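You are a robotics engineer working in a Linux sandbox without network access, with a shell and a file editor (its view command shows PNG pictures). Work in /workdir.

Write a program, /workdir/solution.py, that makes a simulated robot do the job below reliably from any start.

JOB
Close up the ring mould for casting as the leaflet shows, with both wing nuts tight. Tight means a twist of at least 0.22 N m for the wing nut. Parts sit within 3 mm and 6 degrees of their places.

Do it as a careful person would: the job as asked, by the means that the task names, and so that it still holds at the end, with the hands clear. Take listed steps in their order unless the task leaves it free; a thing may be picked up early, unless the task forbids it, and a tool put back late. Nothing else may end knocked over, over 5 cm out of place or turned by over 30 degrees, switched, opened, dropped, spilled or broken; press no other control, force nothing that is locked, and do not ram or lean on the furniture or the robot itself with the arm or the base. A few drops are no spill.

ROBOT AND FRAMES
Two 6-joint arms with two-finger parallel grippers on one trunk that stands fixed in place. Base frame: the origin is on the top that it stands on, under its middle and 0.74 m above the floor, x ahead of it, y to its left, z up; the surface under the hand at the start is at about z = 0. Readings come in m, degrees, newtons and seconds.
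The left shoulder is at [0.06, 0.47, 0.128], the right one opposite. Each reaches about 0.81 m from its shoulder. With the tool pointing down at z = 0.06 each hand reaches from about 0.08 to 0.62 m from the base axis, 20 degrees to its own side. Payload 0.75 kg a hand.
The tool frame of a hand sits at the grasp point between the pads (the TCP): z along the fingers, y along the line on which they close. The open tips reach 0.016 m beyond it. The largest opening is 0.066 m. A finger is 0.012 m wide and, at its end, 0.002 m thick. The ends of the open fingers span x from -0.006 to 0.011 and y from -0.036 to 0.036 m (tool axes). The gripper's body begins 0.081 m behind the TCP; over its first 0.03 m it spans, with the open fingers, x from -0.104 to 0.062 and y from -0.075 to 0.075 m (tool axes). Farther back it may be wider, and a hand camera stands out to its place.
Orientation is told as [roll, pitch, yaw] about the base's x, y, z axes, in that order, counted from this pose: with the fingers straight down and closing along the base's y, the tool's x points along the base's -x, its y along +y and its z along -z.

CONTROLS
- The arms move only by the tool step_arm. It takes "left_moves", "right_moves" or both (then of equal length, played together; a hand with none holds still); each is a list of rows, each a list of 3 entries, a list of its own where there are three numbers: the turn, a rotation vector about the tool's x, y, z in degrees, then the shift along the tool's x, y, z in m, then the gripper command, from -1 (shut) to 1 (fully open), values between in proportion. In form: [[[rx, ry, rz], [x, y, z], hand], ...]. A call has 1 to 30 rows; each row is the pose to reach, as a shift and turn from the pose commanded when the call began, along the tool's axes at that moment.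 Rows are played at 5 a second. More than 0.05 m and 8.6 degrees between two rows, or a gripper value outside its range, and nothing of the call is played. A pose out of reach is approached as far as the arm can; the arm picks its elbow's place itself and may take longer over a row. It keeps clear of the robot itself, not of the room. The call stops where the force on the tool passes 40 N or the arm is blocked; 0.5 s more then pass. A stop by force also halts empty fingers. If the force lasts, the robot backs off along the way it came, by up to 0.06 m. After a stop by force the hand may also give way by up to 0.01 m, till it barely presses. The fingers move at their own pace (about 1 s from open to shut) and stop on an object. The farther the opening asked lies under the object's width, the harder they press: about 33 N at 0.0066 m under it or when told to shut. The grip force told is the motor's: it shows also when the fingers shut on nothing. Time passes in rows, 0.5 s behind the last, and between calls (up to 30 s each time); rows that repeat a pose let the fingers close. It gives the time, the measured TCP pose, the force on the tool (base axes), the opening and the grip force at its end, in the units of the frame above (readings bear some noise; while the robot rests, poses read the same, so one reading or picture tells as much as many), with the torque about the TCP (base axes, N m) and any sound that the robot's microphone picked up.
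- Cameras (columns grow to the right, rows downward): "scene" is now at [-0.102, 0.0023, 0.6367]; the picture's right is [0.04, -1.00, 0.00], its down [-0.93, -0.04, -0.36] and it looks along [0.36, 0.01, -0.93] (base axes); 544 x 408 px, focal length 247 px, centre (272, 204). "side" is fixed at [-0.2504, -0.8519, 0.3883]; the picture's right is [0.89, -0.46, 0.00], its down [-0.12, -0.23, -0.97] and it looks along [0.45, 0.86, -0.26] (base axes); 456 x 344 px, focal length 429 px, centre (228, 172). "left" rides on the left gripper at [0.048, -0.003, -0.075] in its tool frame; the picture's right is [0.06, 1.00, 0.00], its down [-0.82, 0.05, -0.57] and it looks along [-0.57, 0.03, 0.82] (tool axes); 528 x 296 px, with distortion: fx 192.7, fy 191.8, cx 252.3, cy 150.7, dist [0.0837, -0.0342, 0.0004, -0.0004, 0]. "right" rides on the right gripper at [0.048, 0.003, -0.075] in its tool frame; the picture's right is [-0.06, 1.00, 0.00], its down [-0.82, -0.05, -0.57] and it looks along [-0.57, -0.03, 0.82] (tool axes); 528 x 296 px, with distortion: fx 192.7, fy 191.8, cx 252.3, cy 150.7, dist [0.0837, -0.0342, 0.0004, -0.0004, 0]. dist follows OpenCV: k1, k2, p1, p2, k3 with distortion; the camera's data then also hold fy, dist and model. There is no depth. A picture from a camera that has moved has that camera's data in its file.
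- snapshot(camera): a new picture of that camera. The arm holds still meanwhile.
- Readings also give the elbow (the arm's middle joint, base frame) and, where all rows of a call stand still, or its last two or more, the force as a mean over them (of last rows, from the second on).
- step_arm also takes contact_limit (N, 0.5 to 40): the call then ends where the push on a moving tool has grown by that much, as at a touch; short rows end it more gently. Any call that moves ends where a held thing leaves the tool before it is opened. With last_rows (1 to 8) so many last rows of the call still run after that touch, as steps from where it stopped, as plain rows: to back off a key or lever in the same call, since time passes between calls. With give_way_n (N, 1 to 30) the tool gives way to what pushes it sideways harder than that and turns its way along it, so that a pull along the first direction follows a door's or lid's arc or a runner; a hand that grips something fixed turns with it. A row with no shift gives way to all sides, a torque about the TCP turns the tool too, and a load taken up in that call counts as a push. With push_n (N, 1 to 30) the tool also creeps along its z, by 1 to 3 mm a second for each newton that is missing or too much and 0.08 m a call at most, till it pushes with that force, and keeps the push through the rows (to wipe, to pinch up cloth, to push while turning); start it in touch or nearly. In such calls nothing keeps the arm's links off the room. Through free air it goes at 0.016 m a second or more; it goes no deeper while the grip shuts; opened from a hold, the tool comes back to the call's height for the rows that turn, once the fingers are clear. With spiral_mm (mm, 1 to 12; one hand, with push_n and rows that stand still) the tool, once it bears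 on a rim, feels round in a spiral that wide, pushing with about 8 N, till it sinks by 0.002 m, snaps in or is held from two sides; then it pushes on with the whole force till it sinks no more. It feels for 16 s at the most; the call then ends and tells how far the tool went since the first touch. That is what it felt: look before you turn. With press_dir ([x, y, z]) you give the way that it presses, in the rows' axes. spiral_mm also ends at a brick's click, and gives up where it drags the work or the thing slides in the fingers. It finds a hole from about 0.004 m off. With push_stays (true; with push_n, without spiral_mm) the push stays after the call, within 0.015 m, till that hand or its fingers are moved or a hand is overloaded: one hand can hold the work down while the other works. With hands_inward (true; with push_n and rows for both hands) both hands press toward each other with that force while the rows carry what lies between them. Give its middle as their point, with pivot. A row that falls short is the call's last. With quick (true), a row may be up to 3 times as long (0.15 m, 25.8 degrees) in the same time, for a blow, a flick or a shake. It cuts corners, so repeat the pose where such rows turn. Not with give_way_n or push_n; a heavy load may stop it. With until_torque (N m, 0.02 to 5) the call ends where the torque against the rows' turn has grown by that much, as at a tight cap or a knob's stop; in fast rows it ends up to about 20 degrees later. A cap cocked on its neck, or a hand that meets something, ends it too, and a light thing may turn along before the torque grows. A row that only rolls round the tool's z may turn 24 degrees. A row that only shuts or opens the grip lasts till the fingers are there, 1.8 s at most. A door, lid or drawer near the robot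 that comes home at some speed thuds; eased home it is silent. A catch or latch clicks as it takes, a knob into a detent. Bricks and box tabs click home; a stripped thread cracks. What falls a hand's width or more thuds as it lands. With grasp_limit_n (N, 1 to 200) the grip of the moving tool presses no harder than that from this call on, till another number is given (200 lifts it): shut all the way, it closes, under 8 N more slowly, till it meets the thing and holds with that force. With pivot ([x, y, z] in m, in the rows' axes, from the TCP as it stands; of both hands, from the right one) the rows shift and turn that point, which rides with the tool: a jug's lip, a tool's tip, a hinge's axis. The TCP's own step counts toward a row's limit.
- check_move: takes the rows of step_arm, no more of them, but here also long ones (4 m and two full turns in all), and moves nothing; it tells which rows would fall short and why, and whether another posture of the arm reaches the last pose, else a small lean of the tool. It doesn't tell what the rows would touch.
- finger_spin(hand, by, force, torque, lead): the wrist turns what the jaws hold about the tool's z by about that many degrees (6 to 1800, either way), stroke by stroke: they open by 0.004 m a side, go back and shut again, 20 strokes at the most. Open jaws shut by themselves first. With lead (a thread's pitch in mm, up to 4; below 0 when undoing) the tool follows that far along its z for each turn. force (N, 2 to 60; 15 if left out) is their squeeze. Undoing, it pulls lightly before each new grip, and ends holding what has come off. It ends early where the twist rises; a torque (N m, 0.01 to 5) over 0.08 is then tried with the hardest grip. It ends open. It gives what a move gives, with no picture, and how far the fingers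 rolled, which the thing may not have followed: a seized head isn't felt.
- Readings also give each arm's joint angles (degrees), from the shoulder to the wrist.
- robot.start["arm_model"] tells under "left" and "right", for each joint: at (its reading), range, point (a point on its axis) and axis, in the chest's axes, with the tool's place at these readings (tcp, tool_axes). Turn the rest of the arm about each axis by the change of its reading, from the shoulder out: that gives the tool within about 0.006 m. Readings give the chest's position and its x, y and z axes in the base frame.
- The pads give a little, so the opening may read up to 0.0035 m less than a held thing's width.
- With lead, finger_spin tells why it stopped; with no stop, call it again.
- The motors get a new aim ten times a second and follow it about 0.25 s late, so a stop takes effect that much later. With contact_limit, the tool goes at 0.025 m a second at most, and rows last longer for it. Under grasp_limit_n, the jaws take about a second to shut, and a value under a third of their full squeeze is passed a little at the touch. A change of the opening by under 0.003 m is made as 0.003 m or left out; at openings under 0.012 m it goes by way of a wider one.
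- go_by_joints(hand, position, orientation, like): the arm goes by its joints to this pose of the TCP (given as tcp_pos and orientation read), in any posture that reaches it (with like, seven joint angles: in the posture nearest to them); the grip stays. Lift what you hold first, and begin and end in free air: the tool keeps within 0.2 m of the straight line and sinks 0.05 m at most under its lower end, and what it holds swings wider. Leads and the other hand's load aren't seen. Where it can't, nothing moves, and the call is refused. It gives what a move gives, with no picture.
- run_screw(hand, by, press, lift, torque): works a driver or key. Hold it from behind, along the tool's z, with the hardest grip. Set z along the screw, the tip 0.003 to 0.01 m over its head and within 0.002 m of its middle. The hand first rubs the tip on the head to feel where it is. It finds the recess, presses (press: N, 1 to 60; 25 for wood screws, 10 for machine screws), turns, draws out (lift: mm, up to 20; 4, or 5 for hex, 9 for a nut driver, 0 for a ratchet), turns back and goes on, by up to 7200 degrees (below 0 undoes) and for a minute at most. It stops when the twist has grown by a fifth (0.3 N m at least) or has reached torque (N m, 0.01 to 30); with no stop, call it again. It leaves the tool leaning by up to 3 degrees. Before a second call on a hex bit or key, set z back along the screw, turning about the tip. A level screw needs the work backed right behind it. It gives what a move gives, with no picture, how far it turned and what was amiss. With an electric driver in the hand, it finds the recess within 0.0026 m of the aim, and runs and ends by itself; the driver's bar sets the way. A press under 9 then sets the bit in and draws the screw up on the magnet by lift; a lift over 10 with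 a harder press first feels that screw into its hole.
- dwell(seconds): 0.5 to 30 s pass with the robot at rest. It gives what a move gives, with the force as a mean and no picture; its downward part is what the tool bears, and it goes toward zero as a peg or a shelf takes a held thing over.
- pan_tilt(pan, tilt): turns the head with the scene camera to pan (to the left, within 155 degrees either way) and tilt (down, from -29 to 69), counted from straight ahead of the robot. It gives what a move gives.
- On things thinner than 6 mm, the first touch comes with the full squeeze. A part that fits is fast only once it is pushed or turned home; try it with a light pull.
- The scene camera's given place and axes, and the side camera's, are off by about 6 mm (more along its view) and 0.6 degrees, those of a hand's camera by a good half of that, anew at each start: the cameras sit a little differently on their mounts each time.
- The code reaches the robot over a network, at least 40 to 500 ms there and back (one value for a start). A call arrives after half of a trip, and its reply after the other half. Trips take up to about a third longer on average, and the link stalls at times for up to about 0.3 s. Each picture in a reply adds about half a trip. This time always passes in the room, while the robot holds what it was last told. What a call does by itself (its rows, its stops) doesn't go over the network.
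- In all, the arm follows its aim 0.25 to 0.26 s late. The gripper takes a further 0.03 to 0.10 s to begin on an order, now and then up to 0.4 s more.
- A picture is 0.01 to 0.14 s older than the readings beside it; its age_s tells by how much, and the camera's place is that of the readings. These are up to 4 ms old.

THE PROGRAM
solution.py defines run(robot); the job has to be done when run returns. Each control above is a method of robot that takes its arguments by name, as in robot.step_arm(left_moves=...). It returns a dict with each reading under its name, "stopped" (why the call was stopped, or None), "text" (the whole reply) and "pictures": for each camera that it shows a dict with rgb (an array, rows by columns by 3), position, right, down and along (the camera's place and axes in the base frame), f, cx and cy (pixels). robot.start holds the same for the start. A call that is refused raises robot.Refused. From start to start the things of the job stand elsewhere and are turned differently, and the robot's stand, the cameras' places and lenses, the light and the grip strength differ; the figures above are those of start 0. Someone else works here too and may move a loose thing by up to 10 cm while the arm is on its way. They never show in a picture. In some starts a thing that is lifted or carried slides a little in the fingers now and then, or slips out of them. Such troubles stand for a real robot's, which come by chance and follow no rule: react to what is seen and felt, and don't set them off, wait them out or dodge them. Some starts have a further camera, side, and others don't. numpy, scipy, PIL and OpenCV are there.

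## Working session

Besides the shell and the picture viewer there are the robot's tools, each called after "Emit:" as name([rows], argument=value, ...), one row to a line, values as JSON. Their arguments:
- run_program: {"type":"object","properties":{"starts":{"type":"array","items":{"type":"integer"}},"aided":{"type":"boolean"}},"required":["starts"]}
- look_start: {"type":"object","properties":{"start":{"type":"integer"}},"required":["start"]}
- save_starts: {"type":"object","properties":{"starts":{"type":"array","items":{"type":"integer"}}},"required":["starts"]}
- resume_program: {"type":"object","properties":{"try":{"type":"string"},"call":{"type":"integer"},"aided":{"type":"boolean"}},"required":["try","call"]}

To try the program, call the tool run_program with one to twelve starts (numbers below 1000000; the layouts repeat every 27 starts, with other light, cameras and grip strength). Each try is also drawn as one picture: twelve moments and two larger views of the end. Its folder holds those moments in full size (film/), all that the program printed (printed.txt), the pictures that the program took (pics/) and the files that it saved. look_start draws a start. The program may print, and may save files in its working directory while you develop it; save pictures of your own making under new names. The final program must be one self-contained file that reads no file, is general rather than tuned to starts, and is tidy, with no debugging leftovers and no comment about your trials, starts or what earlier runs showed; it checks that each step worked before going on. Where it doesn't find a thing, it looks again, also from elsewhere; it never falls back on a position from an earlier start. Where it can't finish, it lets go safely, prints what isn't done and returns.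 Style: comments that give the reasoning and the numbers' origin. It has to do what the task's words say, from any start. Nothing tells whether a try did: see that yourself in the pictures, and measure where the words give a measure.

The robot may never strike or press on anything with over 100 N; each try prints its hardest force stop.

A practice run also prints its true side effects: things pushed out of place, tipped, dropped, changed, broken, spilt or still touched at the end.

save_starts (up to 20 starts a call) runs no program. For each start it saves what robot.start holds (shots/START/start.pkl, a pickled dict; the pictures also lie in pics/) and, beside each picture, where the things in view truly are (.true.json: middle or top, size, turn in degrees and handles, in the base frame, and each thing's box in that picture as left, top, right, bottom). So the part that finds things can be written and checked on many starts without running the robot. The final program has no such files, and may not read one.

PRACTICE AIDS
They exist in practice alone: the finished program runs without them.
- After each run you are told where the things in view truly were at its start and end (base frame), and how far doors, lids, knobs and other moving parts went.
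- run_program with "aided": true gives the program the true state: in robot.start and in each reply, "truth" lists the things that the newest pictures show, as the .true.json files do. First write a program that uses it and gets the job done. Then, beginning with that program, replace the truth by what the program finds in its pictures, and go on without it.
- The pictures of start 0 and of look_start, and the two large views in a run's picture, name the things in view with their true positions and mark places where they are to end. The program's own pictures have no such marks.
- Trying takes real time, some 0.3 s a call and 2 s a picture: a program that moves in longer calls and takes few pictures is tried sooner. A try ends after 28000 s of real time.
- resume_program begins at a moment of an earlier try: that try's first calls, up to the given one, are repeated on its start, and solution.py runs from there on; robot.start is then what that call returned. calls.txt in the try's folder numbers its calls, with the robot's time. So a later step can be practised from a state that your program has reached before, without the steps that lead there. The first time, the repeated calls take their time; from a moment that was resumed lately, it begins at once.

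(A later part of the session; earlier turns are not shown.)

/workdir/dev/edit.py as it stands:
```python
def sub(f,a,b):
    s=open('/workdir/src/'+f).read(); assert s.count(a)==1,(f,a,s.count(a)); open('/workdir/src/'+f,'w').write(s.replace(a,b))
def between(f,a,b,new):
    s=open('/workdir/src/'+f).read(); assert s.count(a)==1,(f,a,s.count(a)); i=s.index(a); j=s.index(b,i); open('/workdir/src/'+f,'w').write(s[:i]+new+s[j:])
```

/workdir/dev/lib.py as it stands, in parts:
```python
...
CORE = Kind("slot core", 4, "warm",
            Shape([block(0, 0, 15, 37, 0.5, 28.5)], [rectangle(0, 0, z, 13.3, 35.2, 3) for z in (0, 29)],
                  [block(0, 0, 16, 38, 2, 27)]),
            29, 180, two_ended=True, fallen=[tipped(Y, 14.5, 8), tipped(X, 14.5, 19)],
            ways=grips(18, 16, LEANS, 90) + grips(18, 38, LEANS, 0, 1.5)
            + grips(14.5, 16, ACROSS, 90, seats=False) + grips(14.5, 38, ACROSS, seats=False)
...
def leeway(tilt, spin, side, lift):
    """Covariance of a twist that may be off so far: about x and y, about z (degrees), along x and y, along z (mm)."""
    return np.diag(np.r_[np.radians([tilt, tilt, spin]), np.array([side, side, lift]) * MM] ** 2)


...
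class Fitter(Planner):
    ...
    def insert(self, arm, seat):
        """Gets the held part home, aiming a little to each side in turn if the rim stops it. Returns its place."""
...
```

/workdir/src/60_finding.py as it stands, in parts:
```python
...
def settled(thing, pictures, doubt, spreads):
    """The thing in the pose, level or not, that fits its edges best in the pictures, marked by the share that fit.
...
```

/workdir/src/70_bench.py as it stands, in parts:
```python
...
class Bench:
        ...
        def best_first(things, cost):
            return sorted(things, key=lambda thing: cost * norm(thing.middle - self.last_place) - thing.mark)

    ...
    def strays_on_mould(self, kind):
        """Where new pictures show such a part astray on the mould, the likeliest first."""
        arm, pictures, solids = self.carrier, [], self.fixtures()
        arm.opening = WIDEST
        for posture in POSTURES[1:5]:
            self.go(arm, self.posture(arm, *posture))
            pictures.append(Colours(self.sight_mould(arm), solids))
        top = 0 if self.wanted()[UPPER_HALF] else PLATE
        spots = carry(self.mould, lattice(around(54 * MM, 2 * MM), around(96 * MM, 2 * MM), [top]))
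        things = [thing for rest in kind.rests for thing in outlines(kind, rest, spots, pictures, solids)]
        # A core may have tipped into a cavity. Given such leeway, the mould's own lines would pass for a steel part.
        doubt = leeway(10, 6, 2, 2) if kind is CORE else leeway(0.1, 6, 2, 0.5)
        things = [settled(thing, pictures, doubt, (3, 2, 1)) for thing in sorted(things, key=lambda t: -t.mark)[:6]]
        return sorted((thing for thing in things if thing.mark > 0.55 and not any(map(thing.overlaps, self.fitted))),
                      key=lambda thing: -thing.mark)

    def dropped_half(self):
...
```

```bash
cd /workdir && cat src/85_nuts.py dev/hooks.py dev/rec.py dev/m1.py dev/n8.py dev/n10.py dev/x10.py
```

```text
# ---------------------------------------------------------------- the whole job

PITCH = 1.25 * MM  # M8
NUT_DOWN = 17.5 * MM  # the height of a tight nut's foot above the lower half's top face
SNUG = 0.15  # N m; a free nut takes next to none, and the wrist's friction reads as 0.05
TIGHT = 0.5  # N m as read: twice what is asked, since the reading is noisy; the fingers are pried open from 0.75
CLEAR_OF_WINGS = 52 * MM  # the wings span 41 mm


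class Job(Fitter):
    """Works through the leaflet."""

    def __init__(self, robot):
        super().__init__(robot)
        self.tight = []

    def open_seats(self, step):
        depth = (step.rim - step.home) * MM
        seats = [Seat(self.mould @ shift(x * MM, y * MM, step.home * MM), depth) for x, y in step.places]
        for thing in self.fitted:
            here = [norm(thing.frame[:2, 3] - seat.frame[:2, 3]) < 0.01 for seat in seats]
            if thing.kind is step.kind:
                seats = [seat for seat, taken in zip(seats, here) if not taken]
            elif thing.kind is WASHER:  # it has shown where its stud is
                seats = [seat._replace(frame=pose([*thing.frame[:2, 3], seat.frame[2, 3]])) if under else seat
                         for seat, under in zip(seats, here)]
        return seats

    def do(self, step):
        """One step of the leaflet. After a hitch the part is looked for and taken anew."""
        trouble = None
        for _ in range(2 * step.kind.count + 8):
            try:
                self.free_hand()
                self.survey(step.kind)
                plan = self.choose(step.kind, self.open_seats(step))
                self.pick(plan)
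                (self.fit if plan.seat.depth else self.set_down)(plan.arm, plan.seat)
            except Hitch as hitch:
                trouble = hitch
            if not self.open_seats(step):
                return
        raise trouble or Hitch(f"no hand got a {step.kind.name} to its seat")

    def free_hand(self):
        """If a hitch has left a part in the fingers, puts it down on the table."""
        if not self.held:
            return
        arm, kind = self.carrier, self.held.kind
        self.check_hold(arm)
        points, solids = self.outline(arm), self.obstacles()
        for rest in kind.rests:
            options = [best_seat(arm, self.held.frame, arm.width, places_at([spot], rest), solids)
                       for spot in self.free_spots(kind)]
            for place, mark in sorted(options, key=lambda option: -option[1]):
                if mark > -np.inf and route(arm, arm.angles, self.above(place, HOVER), points, solids) is not None:
                    return self.set_down(arm, place)
        raise Hitch(f"there is no place to put the {kind.name} down")

    # ---- the wing nuts

    def turning_pose(self, arm, nut):
        """The tool on the nut's axis and across its hub's flats, in the wrist's roll that leaves most of a stroke."""
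        tools = nut.frame @ NUT.spins @ pose((TURNING.tool[2, 3] + 0.5 * MM) * Z, TURNING.tool[:3, :3])
        return min(tools, key=lambda tool: abs(np.degrees(arm.solve(tool)[5]) - STROKE[0] - 40))

    def take_nut(self, arm, nut):
        """Looks how the nut stands on its stud, and puts the open fingers round it."""
        arm.opening = 30 * MM
        self.go(arm, self.turning_pose(arm, nut) @ BACK)
        fit = self.fit_of(arm, nut, leeway(0.3, 10, 0.3, 1))
        if fit.share + fit.mark < STEP_OF[NUT].proof:
            raise Hitch("a wing nut doesn't show on its stud")
        nut.frame = pose([*nut.frame[:2, 3], fit.frame[2, 3]]) @ turn(Z, heading(fit.frame))
        if not self.reach_in(arm, self.turning_pose(arm, nut)):
            arm.move(arm.tool @ BACK, 0.008)
            raise Hitch("the fingers don't get round a wing nut")

    def turn_nut(self, arm, nut, degrees, **options):
        """Rolls the wrist, and keeps track of the nut that goes with it."""
        before = arm.angles[5]
        stopped = arm.roll(degrees, **options)
        turned = np.degrees(arm.angles[5] - before)
        nut.frame = nut.frame @ turn(Z, -turned)
        nut.frame[2, 3] = max(nut.frame[2, 3] - PITCH * turned / 360, self.mould[2, 3] + NUT_DOWN)
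        return stopped

    def run_down(self, arm, nut):
        """Turns the nut in half turns till it meets the washer. The thread has five and a half turns."""
        for _ in range(16):
            # The strokes shake the joints loose from their friction, so the command allows for the sag alone.
            arm.command([arm.aim_for(arm.solve(self.turning_pose(arm, nut)))])
            if abs(arm.set_opening(0) - TURNING.width) > 3 * MM:
                return False
            if self.turn_nut(arm, nut, STROKE[1] - np.degrees(arm.angles[5]), pace=15, until_torque=SNUG):
                return True
            arm.set_opening(CLEAR_OF_WINGS)
            arm.roll(STROKE[0] - STROKE[1])
        return False

    def draw_tight(self, arm, nut):
        """Goes on in small steps till the twist is there; it grows by about 0.02 N m a degree."""
        for _ in range(16):
            self.turn_nut(arm, nut, 4)
            if arm.reads("torque")[2] > TIGHT:
                return True
        return False

    def tighten(self, nut):
        arm = max(self.arms, key=lambda arm: arm.chain.room(arm.solve(self.turning_pose(arm, nut) @ BACK)))
        for _ in range(4):
            try:
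                self.take_nut(arm, nut)
            except Hitch:
                continue
            is_tight = self.run_down(arm, nut) and self.draw_tight(arm, nut)
            arm.set_opening(CLEAR_OF_WINGS)
            arm.move(arm.tool @ BACK, 0.008)
            arm.take_aim()
            # A nut that jams on its way down gives the same twist, but stands too high.
            fit = self.fit_of(arm, nut, leeway(0.3, 10, 0.3, 1))
            if is_tight and fit.frame[2, 3] < self.mould[2, 3] + NUT_DOWN + 2 * MM:
                self.tight.append(nut)
                return
        raise Hitch("a wing nut doesn't get tight")

    # ---- from start to end

    def work(self):
        self.get_ready()
        for step in STEPS:
            self.do(step)
        for nut in self.fitted[-NUT.count:]:
            self.tighten(nut)

    def put_straight_down(self):
        """Lowers the held part where it is, till it or the hand is about to bear on something, and lets go."""
        arm = self.carrier
        tools = np.array([shift(z=-drop) @ arm.tool for drop in np.arange(0, arm.tool[2, 3], MM)])
        points = self.outline(arm)
        is_free = np.minimum(clearance(tools, points, self.obstacles()), lowest(tools, points)) > MM
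        arm.move(tools[is_free.argmin()], 0.006)
        self.let_go(arm)

    def clear_away(self):
        """Leaves the hands empty and away from the work."""
        try:
            self.free_hand()
        except Hitch:
            if self.held:
                self.put_straight_down()
        for arm in self.arms:
            self.park(arm)

    def not_done(self):
        missing = [f"{count} x {kind.name} not fitted" for kind, count in self.wanted().items() if count]
        return missing + [f"{NUT.count - len(self.tight)} x wing nut not tight"] * (len(self.tight) < NUT.count)
LAST={}
_locate=locate
def locate(view,camera,shape,prior,*a,**k):
    f=_locate(view,camera,shape,prior,*a,**k);LAST.update(view=view,fit=f,prior=prior,camera=camera.copy());LAST['all']=LAST.get('all',[])[-3:]+[f];return f
def short(t): return '%s%s(%.0f,%.0f)%.2f'%(t.kind.name.split()[-1][:4],'' if t.rest is t.kind.rests[0] else 'L',*t.middle[:2]*1e3,t.mark)
def fitlog(): f=LAST['fit'];return '%s sh %.2f mk %.2f'%(dm(gap_between(LAST['prior'],f.frame)),f.share,f.mark)
hook(Bench,'overview',after=lambda r,b,j,pan:log('overview',r,j.mould is not None and (j.mould[:3,3]*1e3,heading(j.mould)),[short(t) for t in j.others+j.loose]))
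def a_sight(r,b,j,arm): log('  sight',arm.side,fitlog());keep('mould',r,LAST['camera'],LAST['fit'].frame,[plain(t) for t in j.fitted],plain(j.held),arm.lens,ROBOT.truth,j.mould)
hook(Bench,'sight_mould',after=a_sight)
def a_take(r,b,j,arm,view):
    log('  take_in',arm.side,arm.tool[:3,3],'%d/%d'%(len(j.loose),sum(j.wanted().values())),'%.1fs'%(time.process_time()-b),[short(t) for t in j.loose if t.mark<=SURE or (ROBOT.truth and 0)])
    keep('take',view,[plain(t) for t in j.loose],[plain(t) for t in j.fitted+j.others],ROBOT.truth,j.mould,[(s.frame,s.half,s.is_round) for o in j.arms for s in arm_solids(o,o is not arm)])
hook(Bench,'take_in',lambda *a:time.process_time(),a_take)
hook(Bench,'travel')
hook(Bench,'strays',lambda *a:time.process_time(),lambda r,b,j,k:log('STRAYS',[short(t)+tr(j,k,t.frame) for t in r],'%.0fs'%(time.process_time()-b)))
hook(Bench,'survey',lambda j,*a:ROBOT.n,lambda r,b,j,*a:(b!=ROBOT.n and log('surveyed',[short(t) for t in j.loose]),j.held or checkpoint(j)))
def a_plan(r,b,j,kind,seats):
    log('PLAN',kind.name,r and '%s %.1f lean %.0f cost %.1f open %.0f %s -> %s%s'%(r.arm.side,r.mark,angle_between(r.grip.tool[:3,2],-Z),r.grip.cost,r.opening*1e3,short(r.thing),r.seat.frame[:3,3]*1e3,'' if r.seat.depth else ' STOPOVER'),'%.1fs'%(time.process_time()-b),'call',ROBOT.n)
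hook(Planner,'choose',lambda *a,**k:time.process_time(),a_plan)
def a_again(r,b,j,arm,thing): log('  again',fitlog(),'from plan',dm(gap_between(thing.frame,r.frame)),tr(j,r.kind,r.frame))
hook(Fitter,'find_again',after=a_again)
hook(Fitter,'reach_in',after=lambda r,b,j,arm,tool:log('  reached' if r else '  REACH BLOCKED',err(arm,tool),arm.reads('contact_force')))
hook(Fitter,'pick',after=lambda r,b,j,p:log('  picked',p.arm.width,p.arm.reads('gripper_force'),'hold',dm(gap_between(inverse(p.grip.tool),j.held.frame))))
hook(Fitter,'check_hold')
def a_hold(r,b,j,arm,view,*a):
    log('  hold',dm(gap_between(arm.tool@b,arm.tool@j.held.frame)),arm.width,tr(j,j.held.kind,arm.tool@j.held.frame))
    keep('held',view,arm.lens,plain(j.held),b,arm.tool,ROBOT.truth,j.mould,None)
hook(Fitter,'measure_slide',lambda j,*a:j.held.frame.copy(),a_hold)
hook(Fitter,'measure_tilt',lambda j,*a:j.held.frame.copy(),lambda r,b,j,arm,view:log('  tilt',dm(gap_between(arm.tool@b,arm.tool@j.held.frame)),tr(j,j.held.kind,arm.tool@j.held.frame)))
hook(Fitter,'aim_at_stud',after=lambda r,b,j,arm,seat:log('  stud',fitlog(),(r.frame-seat.frame)[:2,3]*1e3))
hook(Fitter,'line_up',lambda *a:ROBOT.n,lambda r,b,j,arm,seat:log('  lined',ROBOT.n-b,j.offset(arm,seat)*1e3-[0,0,seat.depth*1e3]))
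hook(Fitter,'lower',after=lambda r,b,j,arm,seat,*a:log('  lowered' if r else '  BLOCKED',j.offset(arm,seat)*1e3,arm.reads('contact_force')))
hook(Fitter,'start_thread',after=lambda r,b,j,arm,seat:log('  thread' if r else '  NO THREAD',j.offset(arm,seat)*1e3,arm.reads('contact_force'),arm.width,np.degrees(arm.angles[5])))
hook(Fitter,'insert');hook(Fitter,'fit');hook(Fitter,'set_down',after=lambda *a:log('  set down'))
def a_fit(r,b,j,arm,thing,doubt):
    log('  seat',fitlog(),tr(j,thing.kind,thing.frame),'t',ROBOT.t);keep('seat',LAST['view'],thing.kind.name,thing.frame,r.frame,ROBOT.truth,j.mould)
hook(Fitter,'fit_of',after=a_fit)
hook(Job,'do');hook(Job,'free_hand');hook(Job,'take_nut')
def a_turn(r,b,j,arm,nut,deg,**k):
    log('  turn %.0f j6 %.0f'%(deg,np.degrees(arm.angles[5])),'w',arm.width,'off',(arm.tool[:3,3]-nut.frame[:3,3])*1e3,'z %.1f'%((nut.frame[2,3]-j.mould[2,3])*1e3),'F',arm.reads('contact_force'),'Tz',arm.reads('torque')[2],'n',ROBOT.n)
hook(Job,'turn_nut',after=a_turn)
hook(Job,'tighten',lambda j,nut:checkpoint(j,'tighten'),lambda r,b,j,nut:log('TIGHT',ROBOT.t))
hook(Fitter,'note_hold',lambda j,*a:j.held.frame.copy(),lambda r,b,j,arm,d:log('  noted',dm(gap_between(arm.tool@b,arm.tool@j.held.frame))[3:],tr(j,j.held.kind,arm.tool@j.held.frame)))
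hook(Bench,'dropped_half',lambda *a:time.process_time(),lambda r,b,j:log('  DROPPED HALF',r and (short(r),'tilt %.1f z %.1f'%(angle_between(r.frame[:3,2],Z),r.frame[2,3]*1e3),tr(j,r.kind,r.frame)),len(j.pictures),'%.0fs'%(time.process_time()-b)))
import pickle,time,traceback,os
np.set_printoptions(precision=2,suppress=True,linewidth=170)
KINDS={'dowel pin':PIN,'slot core':CORE,'upper mould half':UPPER_HALF,'pouring bush':BUSH,'thick washer':WASHER,'wing nut':NUT}
class Rec:
    """dev: records calls and replies"""
    def __init__(s,robot): s.r=robot;s.start=robot.start;s.Refused=robot.Refused;s.L=[];s.truth=robot.start.get('truth');s.n=0;s.t=0
    def __getattr__(s,n):
        def f(**k):
            try: r=getattr(s.r,n)(**k)
            except s.Refused as e: s.L.append((n,k,str(e)));log('REFUSED',n,e);raise
            s.n+=1;s.t=r.get('t',s.t);s.L.append((n,k,{a:b for a,b in r.items() if a!='pictures'}));s.truth=r.get('truth',s.truth)
            if r.get('stopped'): log('STOPPED',n,r['stopped'])
            for key in r:
                if 'sound' in key or 'heard' in key: log('SOUND',key,r[key])
            return r
        return f
    def save(s): pickle.dump((dict(s.start),s.L),open('log.pkl','wb'))
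LOG=open('log.txt','w');ROBOT=None
def log(*a): print(*a,file=LOG,flush=True)
def dm(t): return np.r_[np.degrees(t[:3]),t[3:]*1e3]
def err(arm,goal): return dm(gap_between(goal,arm.tool))
import gzip
KEEP=open('keep.pkl','wb')
def keep(tag,*a): pickle.dump((tag,)+tuple(slim(x) for x in a),KEEP);KEEP.flush()
def slim(x):
    if isinstance(x,View): return x.__dict__|{'_evidence':{},'rgb':x.rgb.astype(np.uint8),'blind':np.packbits(x.blind>0.5)}
    return x
def W(job):
    m=job.mould[:3,3];return pose([min((0.146,0.196),key=lambda x:abs(x-m[0])),min((-.05,0,.05),key=lambda x:abs(x-m[1])),MOULD_TOP])@inverse(job.mould)
def tr(job,kind,frame):
    """truth of the nearest such thing: offset of its middle from my estimate (mm), tilt"""
    c=carry(W(job)@frame,Z*kind.height/2)
    T=[t for t in ROBOT.truth or [] if KINDS.get(t['name']) is kind]
    if not T: return 'T-'
    t=min(T,key=lambda t:norm(np.array(t['centre'])-c))
    return 'T%s tilt %s yaw %s'%(np.round((np.array(t['centre'])-c)*1e3,1),t['tilt'],t['yaw'])
def plain(t): return None if t is None else (t.kind.name,t.frame,t.kind.rests.index(t.rest),t.mark)
def unplain(p):
    if p is None: return None
    k={k.name:k for k in PARTS+OTHERS}[p[0]];return Thing(k,p[1],k.rests[p[2]],p[3])
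def state(job):
    return dict(n=ROBOT.n,start=dict(job.robot.start),mould=job.mould,held=plain(job.held),last=job.last_place,
        lists={k:[plain(t) for t in getattr(job,k)] for k in('others','loose','fitted')},
        arms=[{k:(v.copy() if isinstance(v,np.ndarray) else list(v) if isinstance(v,list) else v) for k,v in a.__dict__.items() if k not in('robot','chain','reply')}|{'reply':{k:v for k,v in a.reply.items() if k!='pictures'}} for a in job.arms],
        vantages=[(job.arms.index(a),t,w.astype(np.float16)) for a,t,w in job.vantages])
def checkpoint(job,tag=''):
    log('CHECKPOINT',ROBOT.n,'t',ROBOT.t,tag);os.makedirs('cp',exist_ok=True);pickle.dump(state(job),open('cp/%d.pkl'%ROBOT.n,'wb'))
def restore(robot,path):
    S=pickle.load(open(path,'rb'));robot.start=S['start'];robot.n=S['n'];job=Job(robot);job.mould=S['mould'];job.held=unplain(S['held']);job.last_place=S['last']
    for k,v in S['lists'].items(): setattr(job,k,[unplain(p) for p in v])
    for a,d in zip(job.arms,S['arms']): a.__dict__.update(d)
    job.vantages=[(job.arms[i],t,w.astype(float)) for i,t,w in S['vantages']];job.look_afresh()
    return job
def hook(cls,name,before=None,after=None):
    f=getattr(cls,name)
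    def g(*a,**k):
        b=before(*a,**k) if before else None
        try: r=f(*a,**k)
        except Hitch as e:
            if not getattr(e,'told',0): log('HITCH in',name,':',e,'t',ROBOT.t,'call',ROBOT.n);e.told=1
            raise
        if after: after(r,b,*a,**k)
        return r
    setattr(cls,name,g)
real_run=run
def run(robot):
    global ROBOT
    r=ROBOT=Rec(robot);t0=time.time()
    try: main(r)
    except Exception: log(traceback.format_exc());print(traceback.format_exc()[-400:])
    finally:
        import resource;log('END t',r.t,'calls',r.n,'real',round(time.time()-t0),'cpu',round(time.process_time()),'MB',resource.getrusage(resource.RUSAGE_SELF).ru_maxrss//1024)
        r.save()
def main(robot): real_run(robot)
def main(robot):
    job=restore(robot,'/workdir/runs/035_start26/cp/271.pkl')
    for a in job.arms: a.take_aim()
    step=STEP_OF[UPPER_HALF]
    for x,y,yaw in ((0.147,-0.137,4),(0.15,-0.05,20),(0.22,-0.1,50),(0.16,0.03,10),(0.1,-0.22,90)):
        log('=== DROP AT',x,y,yaw)
        for _ in range(4):
            try:
                job.survey(UPPER_HALF);plan=job.choose(UPPER_HALF,job.open_seats(step));job.pick(plan);arm=plan.arm
                job.measure_hold(arm,arm.look())
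                goals=np.array([shift(x,y,0.062)@turn(Z,yaw+s)@inverse(job.held.frame) for s in(0,180)])
                job.go(arm,goals[arm.chain.room(arm.solve(goals)).argmax()]);arm.set_opening(0.06);arm.set_opening(0.06);job.held=None;job.last_place=arm.tool[:3,3]+[0.03,0.04,0]
                arm.move(shift(z=0.04)@arm.tool);job.failed=[];job.refuted=[]
                break
            except Hitch as h: log('trouble',h)
    for step in STEPS[2:]: job.do(step)
    job.clear_away();print(job.not_done())
def main(robot):
    job=restore(robot,'/workdir/runs/046_start3011/cp/289.pkl')
    job.carrier=None
    for step in STEPS[2:4]: job.do(step)
    job.clear_away();print(job.not_done())
from tools import *
for d in sorted(glob.glob('runs/046*')+glob.glob('runs/045*')):
    K=list(kept(d,['mould']))
    sets=[(PIN,K[1:4]),(PIN,K[5:8])]
    late=[k for k in K if any(f[0]=='upper half' for f in k[4]) and k[5] is None]
    for kind,n in ((BUSH,7),(WASHER,8),(NUT,10)):
        c=[k for k in late if len(k[4])==n]
        if len(c)>1: sets.append((kind,c[:4]))
    for kind,ks in sets:
        M=ks[0][8];fitted=[unplain(p) for p in ks[0][4]];solids=LOWER_HALF.moved(M).solids+solids_of(fitted)
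        pictures=[Colours(k[1],solids) for k in ks]
        spots = carry(M, lattice(around(54 * MM, 2 * MM), around(96 * MM, 2 * MM), [0 if kind is PIN else PLATE]))
        things = [thing for rest in kind.rests for thing in outlines(kind, rest, spots, pictures, solids)]
        S=[settled(thing, pictures, leeway(.1, 6, 2, .5), (3, 2, 1)) for thing in sorted(things, key=lambda thing: -thing.mark)[:6]]
        print(d,kind.name,len(ks),['%.2f r%d (%.0f %.0f)'%(t.mark,kind.rests.index(t.rest),*carry(inverse(M),t.middle)[:2]*1e3) for t in S if t.mark>.45 and not any(map(t.overlaps,fitted))],flush=True)
```

```bash
cd /workdir && cat src/20_parts.py | sed -n 1,201p; grep -h "^END" runs/04[5-8]*/log.txt; ls runs | tail -22; nproc
```

```text
# ---------------------------------------------------------------- the parts
# Sizes in mm, measured from close pictures. A part's frame lies in the middle of its foot, z up.
# The mould's frame lies in the middle of the lower half's top face, y along its length.

MOULD_TOP = 24 * MM  # above the table
PLATE = 13 * MM  # the upper half's thickness
DOWEL_HOLES = [(37, 79), (-37, -79)]
POCKETS = [(x, y) for y in (35, -35) for x in (28, -28)]
STUDS = [(0, 79), (0, -79)]

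LOWER_HALF = Shape(
    [block(0, 0, 106, 192, -24, -3), block(0, 0, 30, 250, -24, -12)] + [rod(x, y, 4, 0, 24.5) for x, y in STUDS],
    [rectangle(0, 0, 0, 106, 192, 5)] + [circle(x, y, 0, 4.9, 16) for x, y in DOWEL_HOLES]
    + [rectangle(x, y, -2.7, 16.5, 38.4) for x, y in POCKETS])

PAD = shift(2 * MM, 0, 13.5 * MM)  # the spot on the finger tips that grips, in the tool's frame


class Grip(NamedTuple):
    tool: np.ndarray  # in the part's frame
    width: float
    cost: float
    seats: bool  # whether the part can be fitted in this grip, or only be moved on the table


def grips(height, width, leans, spin=0, cost=0.0, seats=True, deeper=0.0):
    """Grips across the part at this height (mm), the hand leaning about the line on which it closes."""
    return [Grip(hand_pose((0, 0, height * MM), spin, lean) @ shift(z=deeper * MM) @ inverse(PAD), width * MM,
                 cost + abs(lean) / 15, seats) for lean in leans]


def end_grips(length, spins=(90,)):
    """Grips from end to end of a part that has fallen over, for when it lies against a wall."""
    middle, tool = shift(z=length / 2 * MM), pose(axes=FINGERS_DOWN) @ inverse(PAD)
    return [Grip(middle @ turn(Z, spin) @ turn(X, way) @ tool, length * MM, 7, False)
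            for spin in spins for way in (90, -90)]


class Rest:
    """A way in which a thing lies on the table, and how it then looks.

    Flanks of metal mirror the mat; only what faces up shows its own colour. So `face` holds points
    on the thing as seen from above, and `surround` points just beside it and in its bore.
    """

    def __init__(self, shape, frame, period, bore):
        self.shape, self.frame = shape, frame
        solids = [solid.moved(frame) for solid in shape.solids]
        self.size = 2 * np.abs(skin(solids, 0.01)[:, :2]).max()
        cell = max(0.5 * MM, self.size / 90)
        points = skin(solids, 0.6 * cell)
        middle = int(self.size / 2 / cell) + 12
        tops = np.zeros((2 * middle + 1,) * 2)
        np.maximum.at(tops, tuple((np.round(points[:, :2] / cell).astype(int) + middle).T), points[:, 2] + 1e-6)
        spots = lattice(*[(np.arange(len(tops)) - middle) * cell] * 2)
        covered = (tops > 0) & (norm(spots, axis=1) >= bore * MM).reshape(tops.shape)
        outside, nearest = distance_transform_edt(~covered, return_indices=True)
        spots = np.c_[spots, tops[tuple(nearest)].ravel()]
        low = spots[:, 2] < 0.07  # what is higher may be seen against the wall
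        draw = np.random.default_rng(0).permutation
        self.face = draw(spots[low & (distance_transform_edt(covered).ravel() > 2.2)])[:90]
        self.surround = draw(spots[low & ((outside > 2.5) & (outside < 7)).ravel()])[:90]
        self.step = min(4 * cell, 0.01)  # of the search
        self.yaws = np.arange(0, period, 12 if self.size < 0.1 else 6) if period else [0]


def tipped(axis, middle, height, degrees=90):
    """The pose of a part that has fallen over about this axis, by its middle's height before and after (mm)."""
    return shift(z=height * MM) @ turn(axis, degrees) @ shift(z=-middle * MM)


class Kind:
    """A sort of thing: its shape and looks, the turns that leave it as it was, and the ways to grip it.

    `period` is the turn about z after which it looks the same (0 if it is round). `fallen` are its
    poses on its side, and `profile` the further edges that show then.
    """

    def __init__(self, name, count, tone, shape, height, period,
                 two_ended=False, bore=0, fallen=(), profile=(), ways=()):
        self.name, self.count, self.tone, self.shape, self.height = name, count, tone, shape, height * MM
        step = max(solid.half.max() for solid in shape.solids) / 4
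        self.skin = skin(shape.solids, step)
        shrunk = [Solid(s.frame, np.maximum(s.half - 3 * MM, 0.5 * MM), s.is_round) for s in shape.solids]
        self.pith = skin(shrunk, step)  # points well inside, where no other thing can be
        self.spins = np.array([turn(Z, angle) for angle in range(0, 360, period or 15)])
        upended = shift(z=self.height) @ turn(X, 180) @ self.spins
        self.likes = np.vstack([self.spins, upended]) if two_ended else self.spins
        self.rests = [Rest(shape, np.eye(4), period, bore)]
        on_its_side = Shape(shape.solids, [shape.edges, *profile], shape.flanked)
        self.rests += [Rest(on_its_side, frame, 180 if two_ended else 360, 0) for frame in fallen]
        self.grips = sorted(ways, key=lambda grip: grip.cost)


LEANS = (0, -15, 15, -25, 25, -33, 33, -40, 40, -48, 48, -55, 55)
ACROSS = (-60, 60, -70, 70, -90, 90)  # for a part on its side, to move it where it can be taken by its end
PIN = Kind("dowel pin", 2, "light",
           Shape([rod(0, 0, 5, 0.5, 31.5)], [circle(0, 0, z, 3.6, 20) for z in (0, 32)], [rod(0, 0, 5, 2, 30)]),
           32, 0, two_ended=True, fallen=[tipped(Y, 16, 5)],
           # A hand that leans far takes the pin higher up, or a finger's corner would meet the mould first.
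           ways=grips(18, 10, LEANS[:9]) + grips(23, 10, LEANS[9:])
           + grips(16, 10, ACROSS, seats=False) + end_grips(32))
CORE = Kind("slot core", 4, "warm",
            Shape([block(0, 0, 15, 37, 0.5, 28.5)], [rectangle(0, 0, z, 13.3, 35.2, 3) for z in (0, 29)],
                  [block(0, 0, 16, 38, 2, 27)]),
            29, 180, two_ended=True, fallen=[tipped(Y, 14.5, 8), tipped(X, 14.5, 19)],
            ways=grips(18, 16, LEANS, 90) + grips(18, 38, LEANS, 0, 1.5)
            + grips(14.5, 16, ACROSS, 90, seats=False) + grips(14.5, 38, ACROSS, seats=False)
            + end_grips(29, (90, 70, 110, 0, -20, 20)))
UPPER_HALF = Kind("upper half", 1, "light", Shape(
    [block(0, 0, 106, 192, 0, 13), rod(0, 0, 18, 0, 34)],
    [rectangle(0, 0, 13, 106, 192, 5), circle(0, 0, 34, 18), circle(0, 0, 34, 8.4)]
    + [circle(x, y, 13, 5.25, 12) for x, y in DOWEL_HOLES] + [circle(x, y, 13, 4.5, 12) for x, y in STUDS]
    + [rectangle(x, y, 13, 16.8, 38.8) for x, y in POCKETS]),
    34, 180, ways=[grip for spin in (90, 0, 45, 135) for grip in grips(19, 36, [0], spin, abs(spin - 90) / 90)])
BUSH = Kind("pouring bush", 1, "dark",
            Shape([rod(0, 0, 16, 13, 40), rod(0, 0, 8, 0, 13)],
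                  [circle(0, 0, z, r, n) for z, r, n in ((40, 16, 24), (40, 13.3, 24), (13, 16, 24), (0, 8, 12))],
                  [rod(0, 0, 16, 14, 40), rod(0, 0, 8, 0, 12)]),
            # It lies on its cup, or on the edges of both cup and spigot.
            40, 0, fallen=[tipped(Y, 20, 16), tipped(Y, 20, 17.3, 57)],
            ways=grips(26, 32, LEANS) + grips(26, 32, ACROSS, seats=False) + end_grips(40))
WASHER = Kind("washer", 2, "dark",
              Shape([rod(0, 0, 12, 0, 5)], [circle(0, 0, z, r, n) for z in (0, 5) for r, n in ((12.1, 24), (4.5, 12))]),
              5, 0, two_ended=True, bore=5, ways=grips(3, 24, LEANS))
# Each wing is a round lobe on a web; the upper rim of the lobe shines.
WINGS = [shift(side * 14.2 * MM, 0, 14.7 * MM) @ turn(X, 90) for side in (1, -1)]
# Gripped square to the wings, the hub reads 1.2 mm wider and rolls off by an eighth of a half turn.
# So the fingers take it where it is narrowest, and on the side where they drive the wings when tightening.
HUB_FLATS = -22.5
ON_A_WING = 18  # a nut that has fallen over rolls so far, till one wing touches the table
TURNING = Grip(hand_pose((0, 0, 5 * MM), HUB_FLATS) @ shift(-0.5 * MM, 0, -PAD[2, 3]), 16 * MM, 0, True)
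WING_SLOPES = np.array([[(9, 1.9, 1.5), (18.8, 1.9, 10.5)], [(6.3, 1.9, 10), (9, 1.9, 17.5)]]) * MM
NUT = Kind("wing nut", 2, "light",
           Shape([rod(0, 0, 8, 0, 11), block(0, 0, 26, 3.8, 5, 11)]
                 + [rod(0, 0, 6.3, -1.9, 1.9).moved(wing) for wing in WINGS],
                 [circle(0, 0, 11, 7.5), circle(0, 0, 11, 3.9, 12)]
                 + [carry_edges(wing, circle(0, 0, z, 6.3, 24)[3:10]) for wing in WINGS for z in (-1.9, 1.9)]),
           21, 180, bore=3.5, fallen=[tipped(X, 10.5, 8) @ turn(Z, roll) for roll in (-ON_A_WING, ON_A_WING)],
           profile=[line(*ends * [x, y, 1], 6) for x in (1, -1) for y in (1, -1) for ends in WING_SLOPES]
           + [circle(0, 0, 0, 7.5)],
           ways=[TURNING] + grips(5, 16, LEANS[1:], HUB_FLATS, 1, seats=False)
           + grips(5, 16, LEANS, -HUB_FLATS, 1, seats=False) + grips(14, 41, LEANS, 90, 3, seats=False)
           + [grip for roll in (-ON_A_WING, ON_A_WING)
              for grip in grips(14.7, 39, (-55, 55, *ACROSS), 90 + roll, 3, seats=False, deeper=3.5)])

# What has to stay where it is. The leaflet leans back on its stand.
HOLDER = Kind("dowel holder", 1, "warm", Shape([block(0, 0, 50, 170, 0, 16)], [rectangle(0, 0, 16, 50, 170)]), 16, 180)
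INGOT = Kind("ingot", 2, "light", Shape([block(0, 0, 46, 176, 0, 32)], [rectangle(0, 0, 32, 38, 166)]), 32, 180)
SHEET = shift(-0.072) @ turn(Y, -62) @ shift(0.149)
LEAFLET = Kind("leaflet", 1, "light",
               Shape([block(0, 0, 298, 420, -6, 0)], [rectangle(0, 0, 0, 298, 420, 12)]).moved(SHEET), 265, 360)
LEAFLET.rests[0].yaws = around(45, 3)  # it faces the robot

PARTS = [UPPER_HALF, CORE, BUSH, NUT, WASHER, PIN]  # the large ones first
OTHERS = [LEAFLET, HOLDER, INGOT]


class Thing:
    """Something that has been seen: its pose, which of its kind's rests that is, and how sure (0 to 1) it is."""

    def __init__(self, kind, frame, rest=None, mark=1.0):
        self.kind, self.frame, self.rest, self.mark = kind, frame, rest or kind.rests[0], mark

    @property
    def solids(self):
        return [solid.moved(self.frame) for solid in self.kind.shape.solids]

    @property
    def middle(self):
        return carry(self.frame, Z * self.kind.height / 2)

    @property
    def spot(self):
        """The frame on the table in which it has its rest."""
        return self.frame @ inverse(self.rest.frame)

    @property
    def lies_level(self):
        return angle_between(self.spot[:3, 2], Z) < 1

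    def is_much_like(self, other, reach=0.01):
        return other.rest is self.rest and norm(other.middle - self.middle) < reach

    def overlaps(self, other):
        if norm(self.middle - other.middle) > (self.rest.size + other.rest.size) * 0.7:
            return False
        return any(solid.distance(carry(a.frame, a.kind.pith)).min() < 0
                   for a, b in ((self, other), (other, self)) for solid in b.solids)


def at_rest(kind, frame):
    """The thing that lies on the table in this pose."""
    things = [Thing(kind, frame @ like, rest) for rest in kind.rests for like in kind.likes]
    return max(things, key=lambda thing: thing.spot[2, 2])


def solids_of(things):
    return [solid for thing in things for solid in thing.solids]
END t 881.1 calls 552 real 1234 cpu 51 MB 268
END t 1558.6 calls 803 real 2056 cpu 218 MB 323
END t 923.6 calls 552 real 1312 cpu 58 MB 319
END t 1354.8 calls 749 real 1387 cpu 170 MB 406
END t 1074.2 calls 625 real 1087 cpu 83 MB 269
END t 1117.1 calls 581 real 1120 cpu 88 MB 335
END t 1450.8 calls 765 real 1434 cpu 97 MB 423
END t 719.8 calls 389 real 245 cpu 10 MB 232
END t 661.5 calls 353 real 122 cpu 7 MB 232
043_start2718
044_start2705
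044_start2713
044_start2719
044_start2722
044_start2724
044_start2725
045_start2709
045_start2724
045_start2725
046_start1070
046_start2724
046_start3003
046_start3011
047_start3011
048_start3011
049_start5400
049_start5401
049_start5402
049_start5403
049_start5404
049_start5407
2
```

```bash
cd /workdir && sed -n 1,135p src/60_finding.py; sed -n 140,165p runs/049_start5402/calls.txt | cut -c1-150
```

```text
# ---------------------------------------------------------------- finding things on the mat

AREA = np.array([[-0.1, -0.58], [0.62, 0.6]])  # the part of the table in front of the robot


def cover(view, solids, grow):
    """The pixels that these solids cover when they are grown by so much."""
    mask = np.zeros((view.height, view.width), np.uint8)
    for solid in solids:
        grown = Solid(inverse(view.camera) @ solid.frame, solid.half + grow, solid.is_round)
        points = skin([grown], max(grown.half.min() / 2, grown.half.max() / 8))
        pixels = view.project(points[points[:, 2] > 0.02])
        if len(pixels):
            cv2.fillConvexPoly(mask, cv2.convexHull(np.round(pixels).astype(np.int32)), 1)
    return mask > 0


class Colours:
    """A picture sorted into green mat and bare things, these into dark, light and warm (brass, wood).

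    `fine` is the distance at which its camera shows the parts well enough to tell them apart.
    """

    def __init__(self, view, hiders, fine=0.25):
        self.view, self.hiders, self.fine = view, hiders, fine
        self.hidden = cover(view, hiders, 4 * MM) | (view.blind > 0.5)
        red, green, blue = cv2.GaussianBlur(view.rgb, (0, 0), 0.6).transpose(2, 0, 1)
        greenness = (green - red) / (green + red + 10)  # about 0.2 on the mat, in shadow too, and 0 on metal
        is_mat = cv2.erode(((greenness > 0.12) & (green > 50) & ~self.hidden).astype(np.uint8), np.ones((3, 3))) > 0
        mat, bright = (np.median(greenness[is_mat]), np.median(green[is_mat])) if is_mat.sum() > 500 else (0.2, 130)
        light = np.clip((red / bright - 0.68) / 0.15, 0, 1)  # black steel has 0.6 at most, bright steel 0.9 at least
        warm = np.clip(((red - blue) / (red + blue + 10) - 0.14) / 0.08, 0, 1)
        # Brass that mirrors the mat is a dark olive.
        self.bare = np.clip(1.6 - 2.2 * greenness / mat, 0, 1) * (1 - warm * (1 - light))
        glare = np.clip((red - 235) / 15, 0, 1)  # it takes the colour out of brass
        self.tones = {"dark": self.bare * (1 - light), "light": self.bare * light * (1 - warm),
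                      "warm": self.bare * light * np.maximum(warm, glare), "any": self.bare}
        # What stands on the table is seen against the mat, not against wall or floor.
        table = np.zeros(is_mat.shape, np.uint8)
        if is_mat.any():
            cv2.fillConvexPoly(table, cv2.convexHull(cv2.findNonZero(is_mat.astype(np.uint8))), 1)
        self.hidden |= table == 0
        self.hidden[[0, -1]] = self.hidden[:, [0, -1]] = True

    def likeness(self, tone, face, surround, spots):
        """For each spot, how well the face has this tone and its surround the mat's, and the face's share in view."""
        frames = inverse(self.view.camera) @ spots
        places = []
        for points in (face, surround):
            pixels = self.view.project(points @ frames[:, :3, :3].transpose(0, 2, 1) + frames[:, None, :3, 3])
            pixels = np.clip(np.round(pixels), 0, [self.view.width - 1, self.view.height - 1]).astype(int)
            places.append((pixels[..., 1], pixels[..., 0]))
        (inner, outer), image = places, self.tones[tone]
        share = 1 - self.hidden[inner].mean(1)
        # A known neighbour may stand in the surround, but not one of the same tone: the face might be its rim.
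        amiss = np.where(self.hidden[outer], image[outer], self.bare[outer]).mean(1)
        return (image[inner] * ~self.hidden[inner]).mean(1) / np.maximum(share, 0.3) - 1.3 * amiss, share

    def judge(self, thing, others=()):
        """The thing as it fits this picture best near its place, and the weight of this picture's word on it."""
        rest, spot, eye = thing.rest, thing.spot, self.view.camera[:3, 3]
        distance = norm(thing.middle - eye)
        if distance > 1.7 * self.fine or not self.view.shows(self.view.pixels(carry(spot, rest.face))).any():
            return thing, 0.0
        face, surround = carry(spot, rest.face), carry(spot, rest.surround)
        behind = eye + (surround - eye) * (eye[2] / (eye[2] - surround[:, 2:]))
        free, clear = np.ones(len(face), bool), np.ones(len(surround), bool)
        for solid in solids_of(others):
            free &= ~solid.hides(face, eye, 2 * MM)
        for solid in solids_of([thing, *others]):
            clear &= ~solid.hides(behind, eye, 0.3 * MM)
        if free.mean() < 0.6 or clear.mean() < 0.2:
            return thing, 0.0
        # Right under the hand, bright steel mirrors the dark hand; but from so near, the shape tells enough.
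        tone = "any" if thing.kind.tone == "light" and distance < 0.17 else thing.kind.tone
        probes = tone, rest.face[free], rest.surround[clear]
        share = self.likeness(*probes, spot[None])[1][0] * free.mean()
        for scale in (1.2, 0.5):
            trials = trials_near(spot, leeway(0, 4 * scale * (len(rest.yaws) > 1), scale * rest.step / MM, 0), 100)
            marks, shares = self.likeness(*probes, trials)
            best = np.argsort(-marks - 0.5 * shares)[:4]
            spot = nudged(spot, np.mean([gap_between(spot, trial) for trial in trials[best]], 0))
        weight = min((self.fine / distance) ** 3, 3) * np.clip((min(share, shares[best[0]]) - 0.6) / 0.35, 0, 1) ** 2
        # The edges tell the rests apart, which may be much alike in colour.
        frame = spot @ rest.frame
        edges = rest.shape.seen_from(carry(inverse(frame), eye))
        sharpness = self.view.rate([inverse(self.view.camera) @ frame], edges, 1)[0]
        return Thing(thing.kind, frame, rest, max(marks[best[0]], 0) * (0.85 + 0.6 * sharpness)), weight

    def sees(self, points):
        """Whether the camera has a clear and near view of each point."""
        eye = self.view.camera[:3, 3]
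        seen = self.view.shows(self.view.pixels(points)) & (norm(points - eye, axis=1) < 1.4 * self.fine)
        for solid in self.hiders:
            seen[seen] = ~solid.hides(points[seen], eye)
        return seen

    def guesses(self, kind):
        """Things of this kind that the picture seems to show."""
        pixels = np.argwhere((self.tones[kind.tone] > 0.5) & ~self.hidden)[:, ::-1]
        for rest in kind.rests:
            seeds = self.view.on_level(pixels, rest.face[0, 2])
            seeds = seeds[((seeds[:, :2] > AREA[0]) & (seeds[:, :2] < AREA[1])).all(1)
                          & (norm(seeds - self.view.camera[:3, 3], axis=1) < 1.5 * self.fine)]
            seeds = np.unique(np.round(seeds[:, :2] / rest.step), axis=0) * rest.step
            spots = np.tile([turn(Z, yaw) @ shift(*-rest.face[0, :2]) for yaw in rest.yaws], (len(seeds), 1, 1))
            spots[:, :2, 3] += np.repeat(seeds, len(rest.yaws), 0)
            for probes, least in ((6, 0.0), (20, 0.1), (90, 0.2)):  # a few probes rule out most poses
                marks, shares = self.likeness(kind.tone, rest.face[:probes], rest.surround[:probes], spots)
                likely = (marks > least) & (shares > 0.65)
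                spots, marks = spots[likely], (marks + 0.5 * shares)[likely]
            for _ in range(kind.count + 3):
                if not len(spots):
                    break
                best = spots[marks.argmax()]
                thing, weight = self.judge(Thing(kind, best @ rest.frame, rest))
                if weight > 0.05 and thing.mark > 0.5:
                    yield thing
                apart = norm(spots[:, :2, 3] - best[:2, 3], axis=1) > rest.size / 3
                spots, marks = spots[apart], marks[apart]


def weighed(thing, pictures, others, mark, weight):
    """The thing as all the pictures have it, counting in an earlier opinion of this mark and weight."""
    others = [other for other in others if not other.overlaps(thing)]
    seen = [(Thing(thing.kind, thing.frame, thing.rest, mark), weight)]
    seen += [colours.judge(thing, others) for colours in pictures]
    marks, weights = np.transpose([(one.mark, weight) for one, weight in seen])
    step = np.average([gap_between(thing.spot, one.spot) for one, _ in seen], 0, (weights * marks) ** 2 + 1e-9)
    return Thing(thing.kind, nudged(thing.spot, step) @ thing.rest.frame, thing.rest, np.average(marks, 0, weights))


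def distinct(guesses):
140 306.2 s snapshot
141 310.8 s step_arm
142 314.2 s step_arm
143 317.3 s step_arm
144 317.4 s snapshot
145 322.3 s step_arm
146 325.4 s step_arm
147 329.4 s step_arm
148 333.4 s step_arm
149 337.3 s step_arm
150 337.4 s snapshot
151 341.9 s step_arm
152 342.1 s snapshot
153 347.8 s step_arm
154 351.5 s step_arm
155 351.7 s snapshot
156 356.4 s step_arm
157 359.9 s step_arm
158 360.1 s snapshot
159 365.5 s step_arm
160 365.6 s snapshot
161 371.5 s step_arm
162 374.6 s step_arm
163 374.8 s snapshot
164 378.8 s step_arm
165 383.4 s step_arm
```

```bash
cd /workdir && python3 - <<'E'
import sys; sys.path.insert(0,'dev')
from edit import *
sub('src/70_bench.py','''        # A core may have tipped into a cavity. Given such leeway, the mould's own lines would pass for a steel part.
        doubt = leeway(10, 6, 2, 2) if kind is CORE else leeway(0.1, 6, 2, 0.5)
        things = [settled(thing, pictures, doubt, (3, 2, 1)) for thing in sorted(things, key=lambda t: -t.mark)[:6]]
        return sorted((thing for thing in things if thing.mark > 0.55 and not any(map(thing.overlaps, self.fitted))),
                      key=lambda thing: -thing.mark)
''','''        # A core may have tipped into a pocket. A steel part gets less leeway: the pockets' rims are much like a pin.
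        doubt, least = (leeway(10, 6, 2, 2), 0.55) if kind is CORE else (leeway(0.1, 6, 2, 0.5), 0.5)
        things = [settled(thing, pictures, doubt, (3, 2, 1)) for thing in best_first(things)[:6]]
        return best_first(thing for thing in things if thing.mark > least and not any(map(thing.overlaps, self.fitted)))
''')
E
sed -n 1,75p src/50_arm.py; sed -n 135,160p src/60_finding.py; timeout 200 python3 dev/x10.py
```

```text
# ---------------------------------------------------------------- one arm

SIGHTING_NOISE = leeway(0.12, 0.12, 0.25, 0.25)  # what is left between a calibrated arm and its pictures


class Arm:
    """An arm that learns where it truly is from its pictures of the mould.

    Its poses are true poses in the frame in which the mould was first seen. Its `angles` are those
    that the motors read. Its `flaws` are what lies between the two: an offset for each joint, a
    twist of the arm's foot and a twist of the camera on its mount.
    """

    def __init__(self, robot, side):
        self.robot, self.side = robot, side
        self.chain = Chain(robot.start["arm_model"][side], robot.start["chest position"])
        self.mount, mount_doubt, _ = fit_mount(View(robot.start["pictures"][side]), side)
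        self.flaws = np.zeros(18)
        # The spread of the joints' zeros as calibration shows it; the foot's takes in the scene camera's error.
        self.first_doubt = block_diag(np.diag(np.radians([1.2, 0.7, 0.7, 2.5, 2.5, 2.5]) ** 2),
                                      leeway(0.35, 1.0, 6, 1.5), mount_doubt)
        self.doubt = self.first_doubt
        self.sightings = []
        self.opening = WIDEST
        self.forget_lag()
        self.note(robot.start)
        # Rows count from the commanded pose, which the robot doesn't tell. While `adrift`, it is only guessed.
        self.aim, self.adrift = self.aim_for(self.angles), True

    # ---- where it is

    def note(self, reply):
        self.reply = reply
        roll, pitch, yaw = self.reads("orientation")
        self.angles = self.chain.solve(hand_pose(self.reads("tcp_pos"), yaw, pitch, roll))

    def reads(self, name):
        return np.array(self.reply[f"{self.side}_{name}"])

    @property
    def width(self):
        return float(self.reads("grip_width"))

    def foot(self):
        return pose(self.chain.shoulder) @ from_twist(self.flaws[6:12])

    def links(self, angles):
        base = self.foot() @ pose(-self.chain.shoulder)
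        return [base @ link for link in self.chain.links(angles + self.flaws[:6])]

    @property
    def tool(self):
        return self.links(self.angles)[-1]

    @property
    def lens(self):
        """From the tool to the camera."""
        return self.mount @ from_twist(self.flaws[12:])

    def solve(self, tools):
        return self.chain.solve(pose(self.chain.shoulder) @ inverse(self.foot()) @ tools) - self.flaws[:6]

    def slopes(self, angles, frame):
        """How the camera's twist, told in this frame, follows from the flaws."""
        *links, tool = self.links(angles)
        back = inverse(frame)
        joints = [adjoint(back @ link)[:, :3] @ axis for link, axis in zip(links, Chain.AXES)]
        return np.c_[np.transpose(joints), adjoint(back @ self.foot()), adjoint(back @ tool @ self.lens)]

    def doubt_at(self, view, frame):
        """How far from its place a thing may seem to be in this picture, as the covariance of its twist."""
        slopes = self.slopes(view.angles, frame)
        return slopes @ self.doubt @ slopes.T + SIGHTING_NOISE
def distinct(guesses):
    """The guesses that are worth keeping: of those that are much the same, the best."""
    kept = []
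    for thing in sorted(guesses, key=lambda thing: -thing.mark):
        if thing.mark > 0.4 and not any(thing.is_much_like(other, 5 * MM) for other in kept):
            kept.append(thing)
    return kept


def best_of(things, wanted):
    """The surest things that can all be there, up to the wanted number of each kind."""
    chosen = []
    # Standing upright is the more likely, and a corner of a large thing may pass for a small one.
    for thing in sorted(things, key=lambda t: -t.mark - 0.04 * (t.rest is t.kind.rests[0]) - (t.rest.size > 0.1)):
        if (thing.mark > 0.58 and sum(other.kind is thing.kind for other in chosen) < wanted[thing.kind]
                and not any(thing.overlaps(other) for other in chosen)):
            chosen.append(thing)
    return chosen


def close_fit(view, thing, covariance, hiders=()):
    """The thing's pose from its edges; the covariance is that of the twist of its spot on the table."""
    shape, trials = thing.rest.shape.moved(thing.rest.frame), trials_near(thing.spot, covariance, 600)
    fit = locate(view, view.camera, shape, thing.spot, covariance, trials, hiders=hiders)
    return fit._replace(frame=fit.frame @ thing.rest.frame)

runs/045_start2709 dowel pin 3 ['0.60 r1 (35 -51)', '0.60 r1 (35 -18)', '0.63 r1 (35 41)']
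runs/045_start2709 dowel pin 3 ['0.45 r0 (1 -68)', '0.47 r0 (1 -69)', '0.69 r1 (-35 -45)', '0.65 r1 (35 19)', '0.65 r1 (35 -42)']
runs/045_start2724 dowel pin 3 ['0.66 r1 (35 -18)', '0.48 r1 (1 97)', '0.56 r1 (35 45)']
runs/045_start2724 dowel pin 3 ['0.52 r0 (1 -69)', '0.71 r1 (-35 -46)', '0.53 r1 (0 -92)', '0.55 r1 (35 19)', '0.58 r1 (-35 -48)', '0.63 r1 (35 -45)']
runs/045_start2725 dowel pin 3 ['0.53 r1 (35 17)', '0.54 r1 (35 -50)', '0.54 r1 (-28 52)', '0.53 r1 (35 18)']
runs/045_start2725 dowel pin 3 ['0.45 r0 (1 -69)', '0.63 r1 (-35 -47)', '0.59 r1 (36 18)', '0.60 r1 (35 18)', '0.60 r1 (36 -48)']
runs/046_start1070 dowel pin 3 ['0.63 r1 (35 -50)', '0.60 r1 (35 -18)', '0.64 r1 (35 18)', '0.73 r1 (-35 46)', '0.74 r1 (-35 46)']
runs/046_start1070 dowel pin 3 ['0.74 r1 (-35 -46)', '0.48 r1 (-38 -90)', '0.61 r1 (35 20)', '0.65 r1 (35 -49)']
runs/046_start2724 dowel pin 3 ['0.65 r1 (35 44)', '0.59 r1 (35 -18)', '0.52 r1 (-0 90)', '0.58 r1 (35 18)']
runs/046_start2724 dowel pin 3 ['0.45 r0 (1 -72)', '0.63 r1 (-35 -46)', '0.57 r1 (35 20)', '0.55 r1 (-35 -48)', '0.51 r1 (-4 -43)']
runs/046_start3003 dowel pin 3 ['0.45 r0 (1 68)', '0.59 r1 (35 -51)', '0.62 r1 (35 19)', '0.56 r1 (35 16)', '0.62 r1 (-28 52)']
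runs/046_start3003 dowel pin 3 ['0.45 r0 (0 -69)', '0.73 r1 (-35 -46)', '0.59 r1 (35 18)', '0.47 r1 (-41 -89)']
runs/046_start3011 dowel pin 3 ['0.60 r1 (35 -51)', '0.51 r1 (-19 97)', '0.66 r1 (35 43)']
runs/046_start3011 dowel pin 3 ['0.45 r0 (1 -69)', '0.75 r1 (-35 -46)', '0.47 r0 (1 -68)', '0.60 r1 (35 -49)']Traceback (most recent call last):
  File "<stdin>", line 3, in <module>
  File "/workdir/dev/edit.py", line 2, in sub
    s=open('/workdir/src/'+f).read(); assert s.count(a)==1,(f,a,s.count(a)); open('/workdir/src/'+f,'w').write(s.replace(a,b))
      ~~~~^^^^^^^^^^^^^^^^^^^
FileNotFoundError: [Errno 2] No such file or directory: '/workdir/src/src/70_bench.py'
```

Emit:
save_starts(starts=[5402])

```text
shots/5402: start.pkl, pics/000_scene.true.json, pics/000_right.true.json, pics/000_left.true.json, pics/000_side.true.json
```

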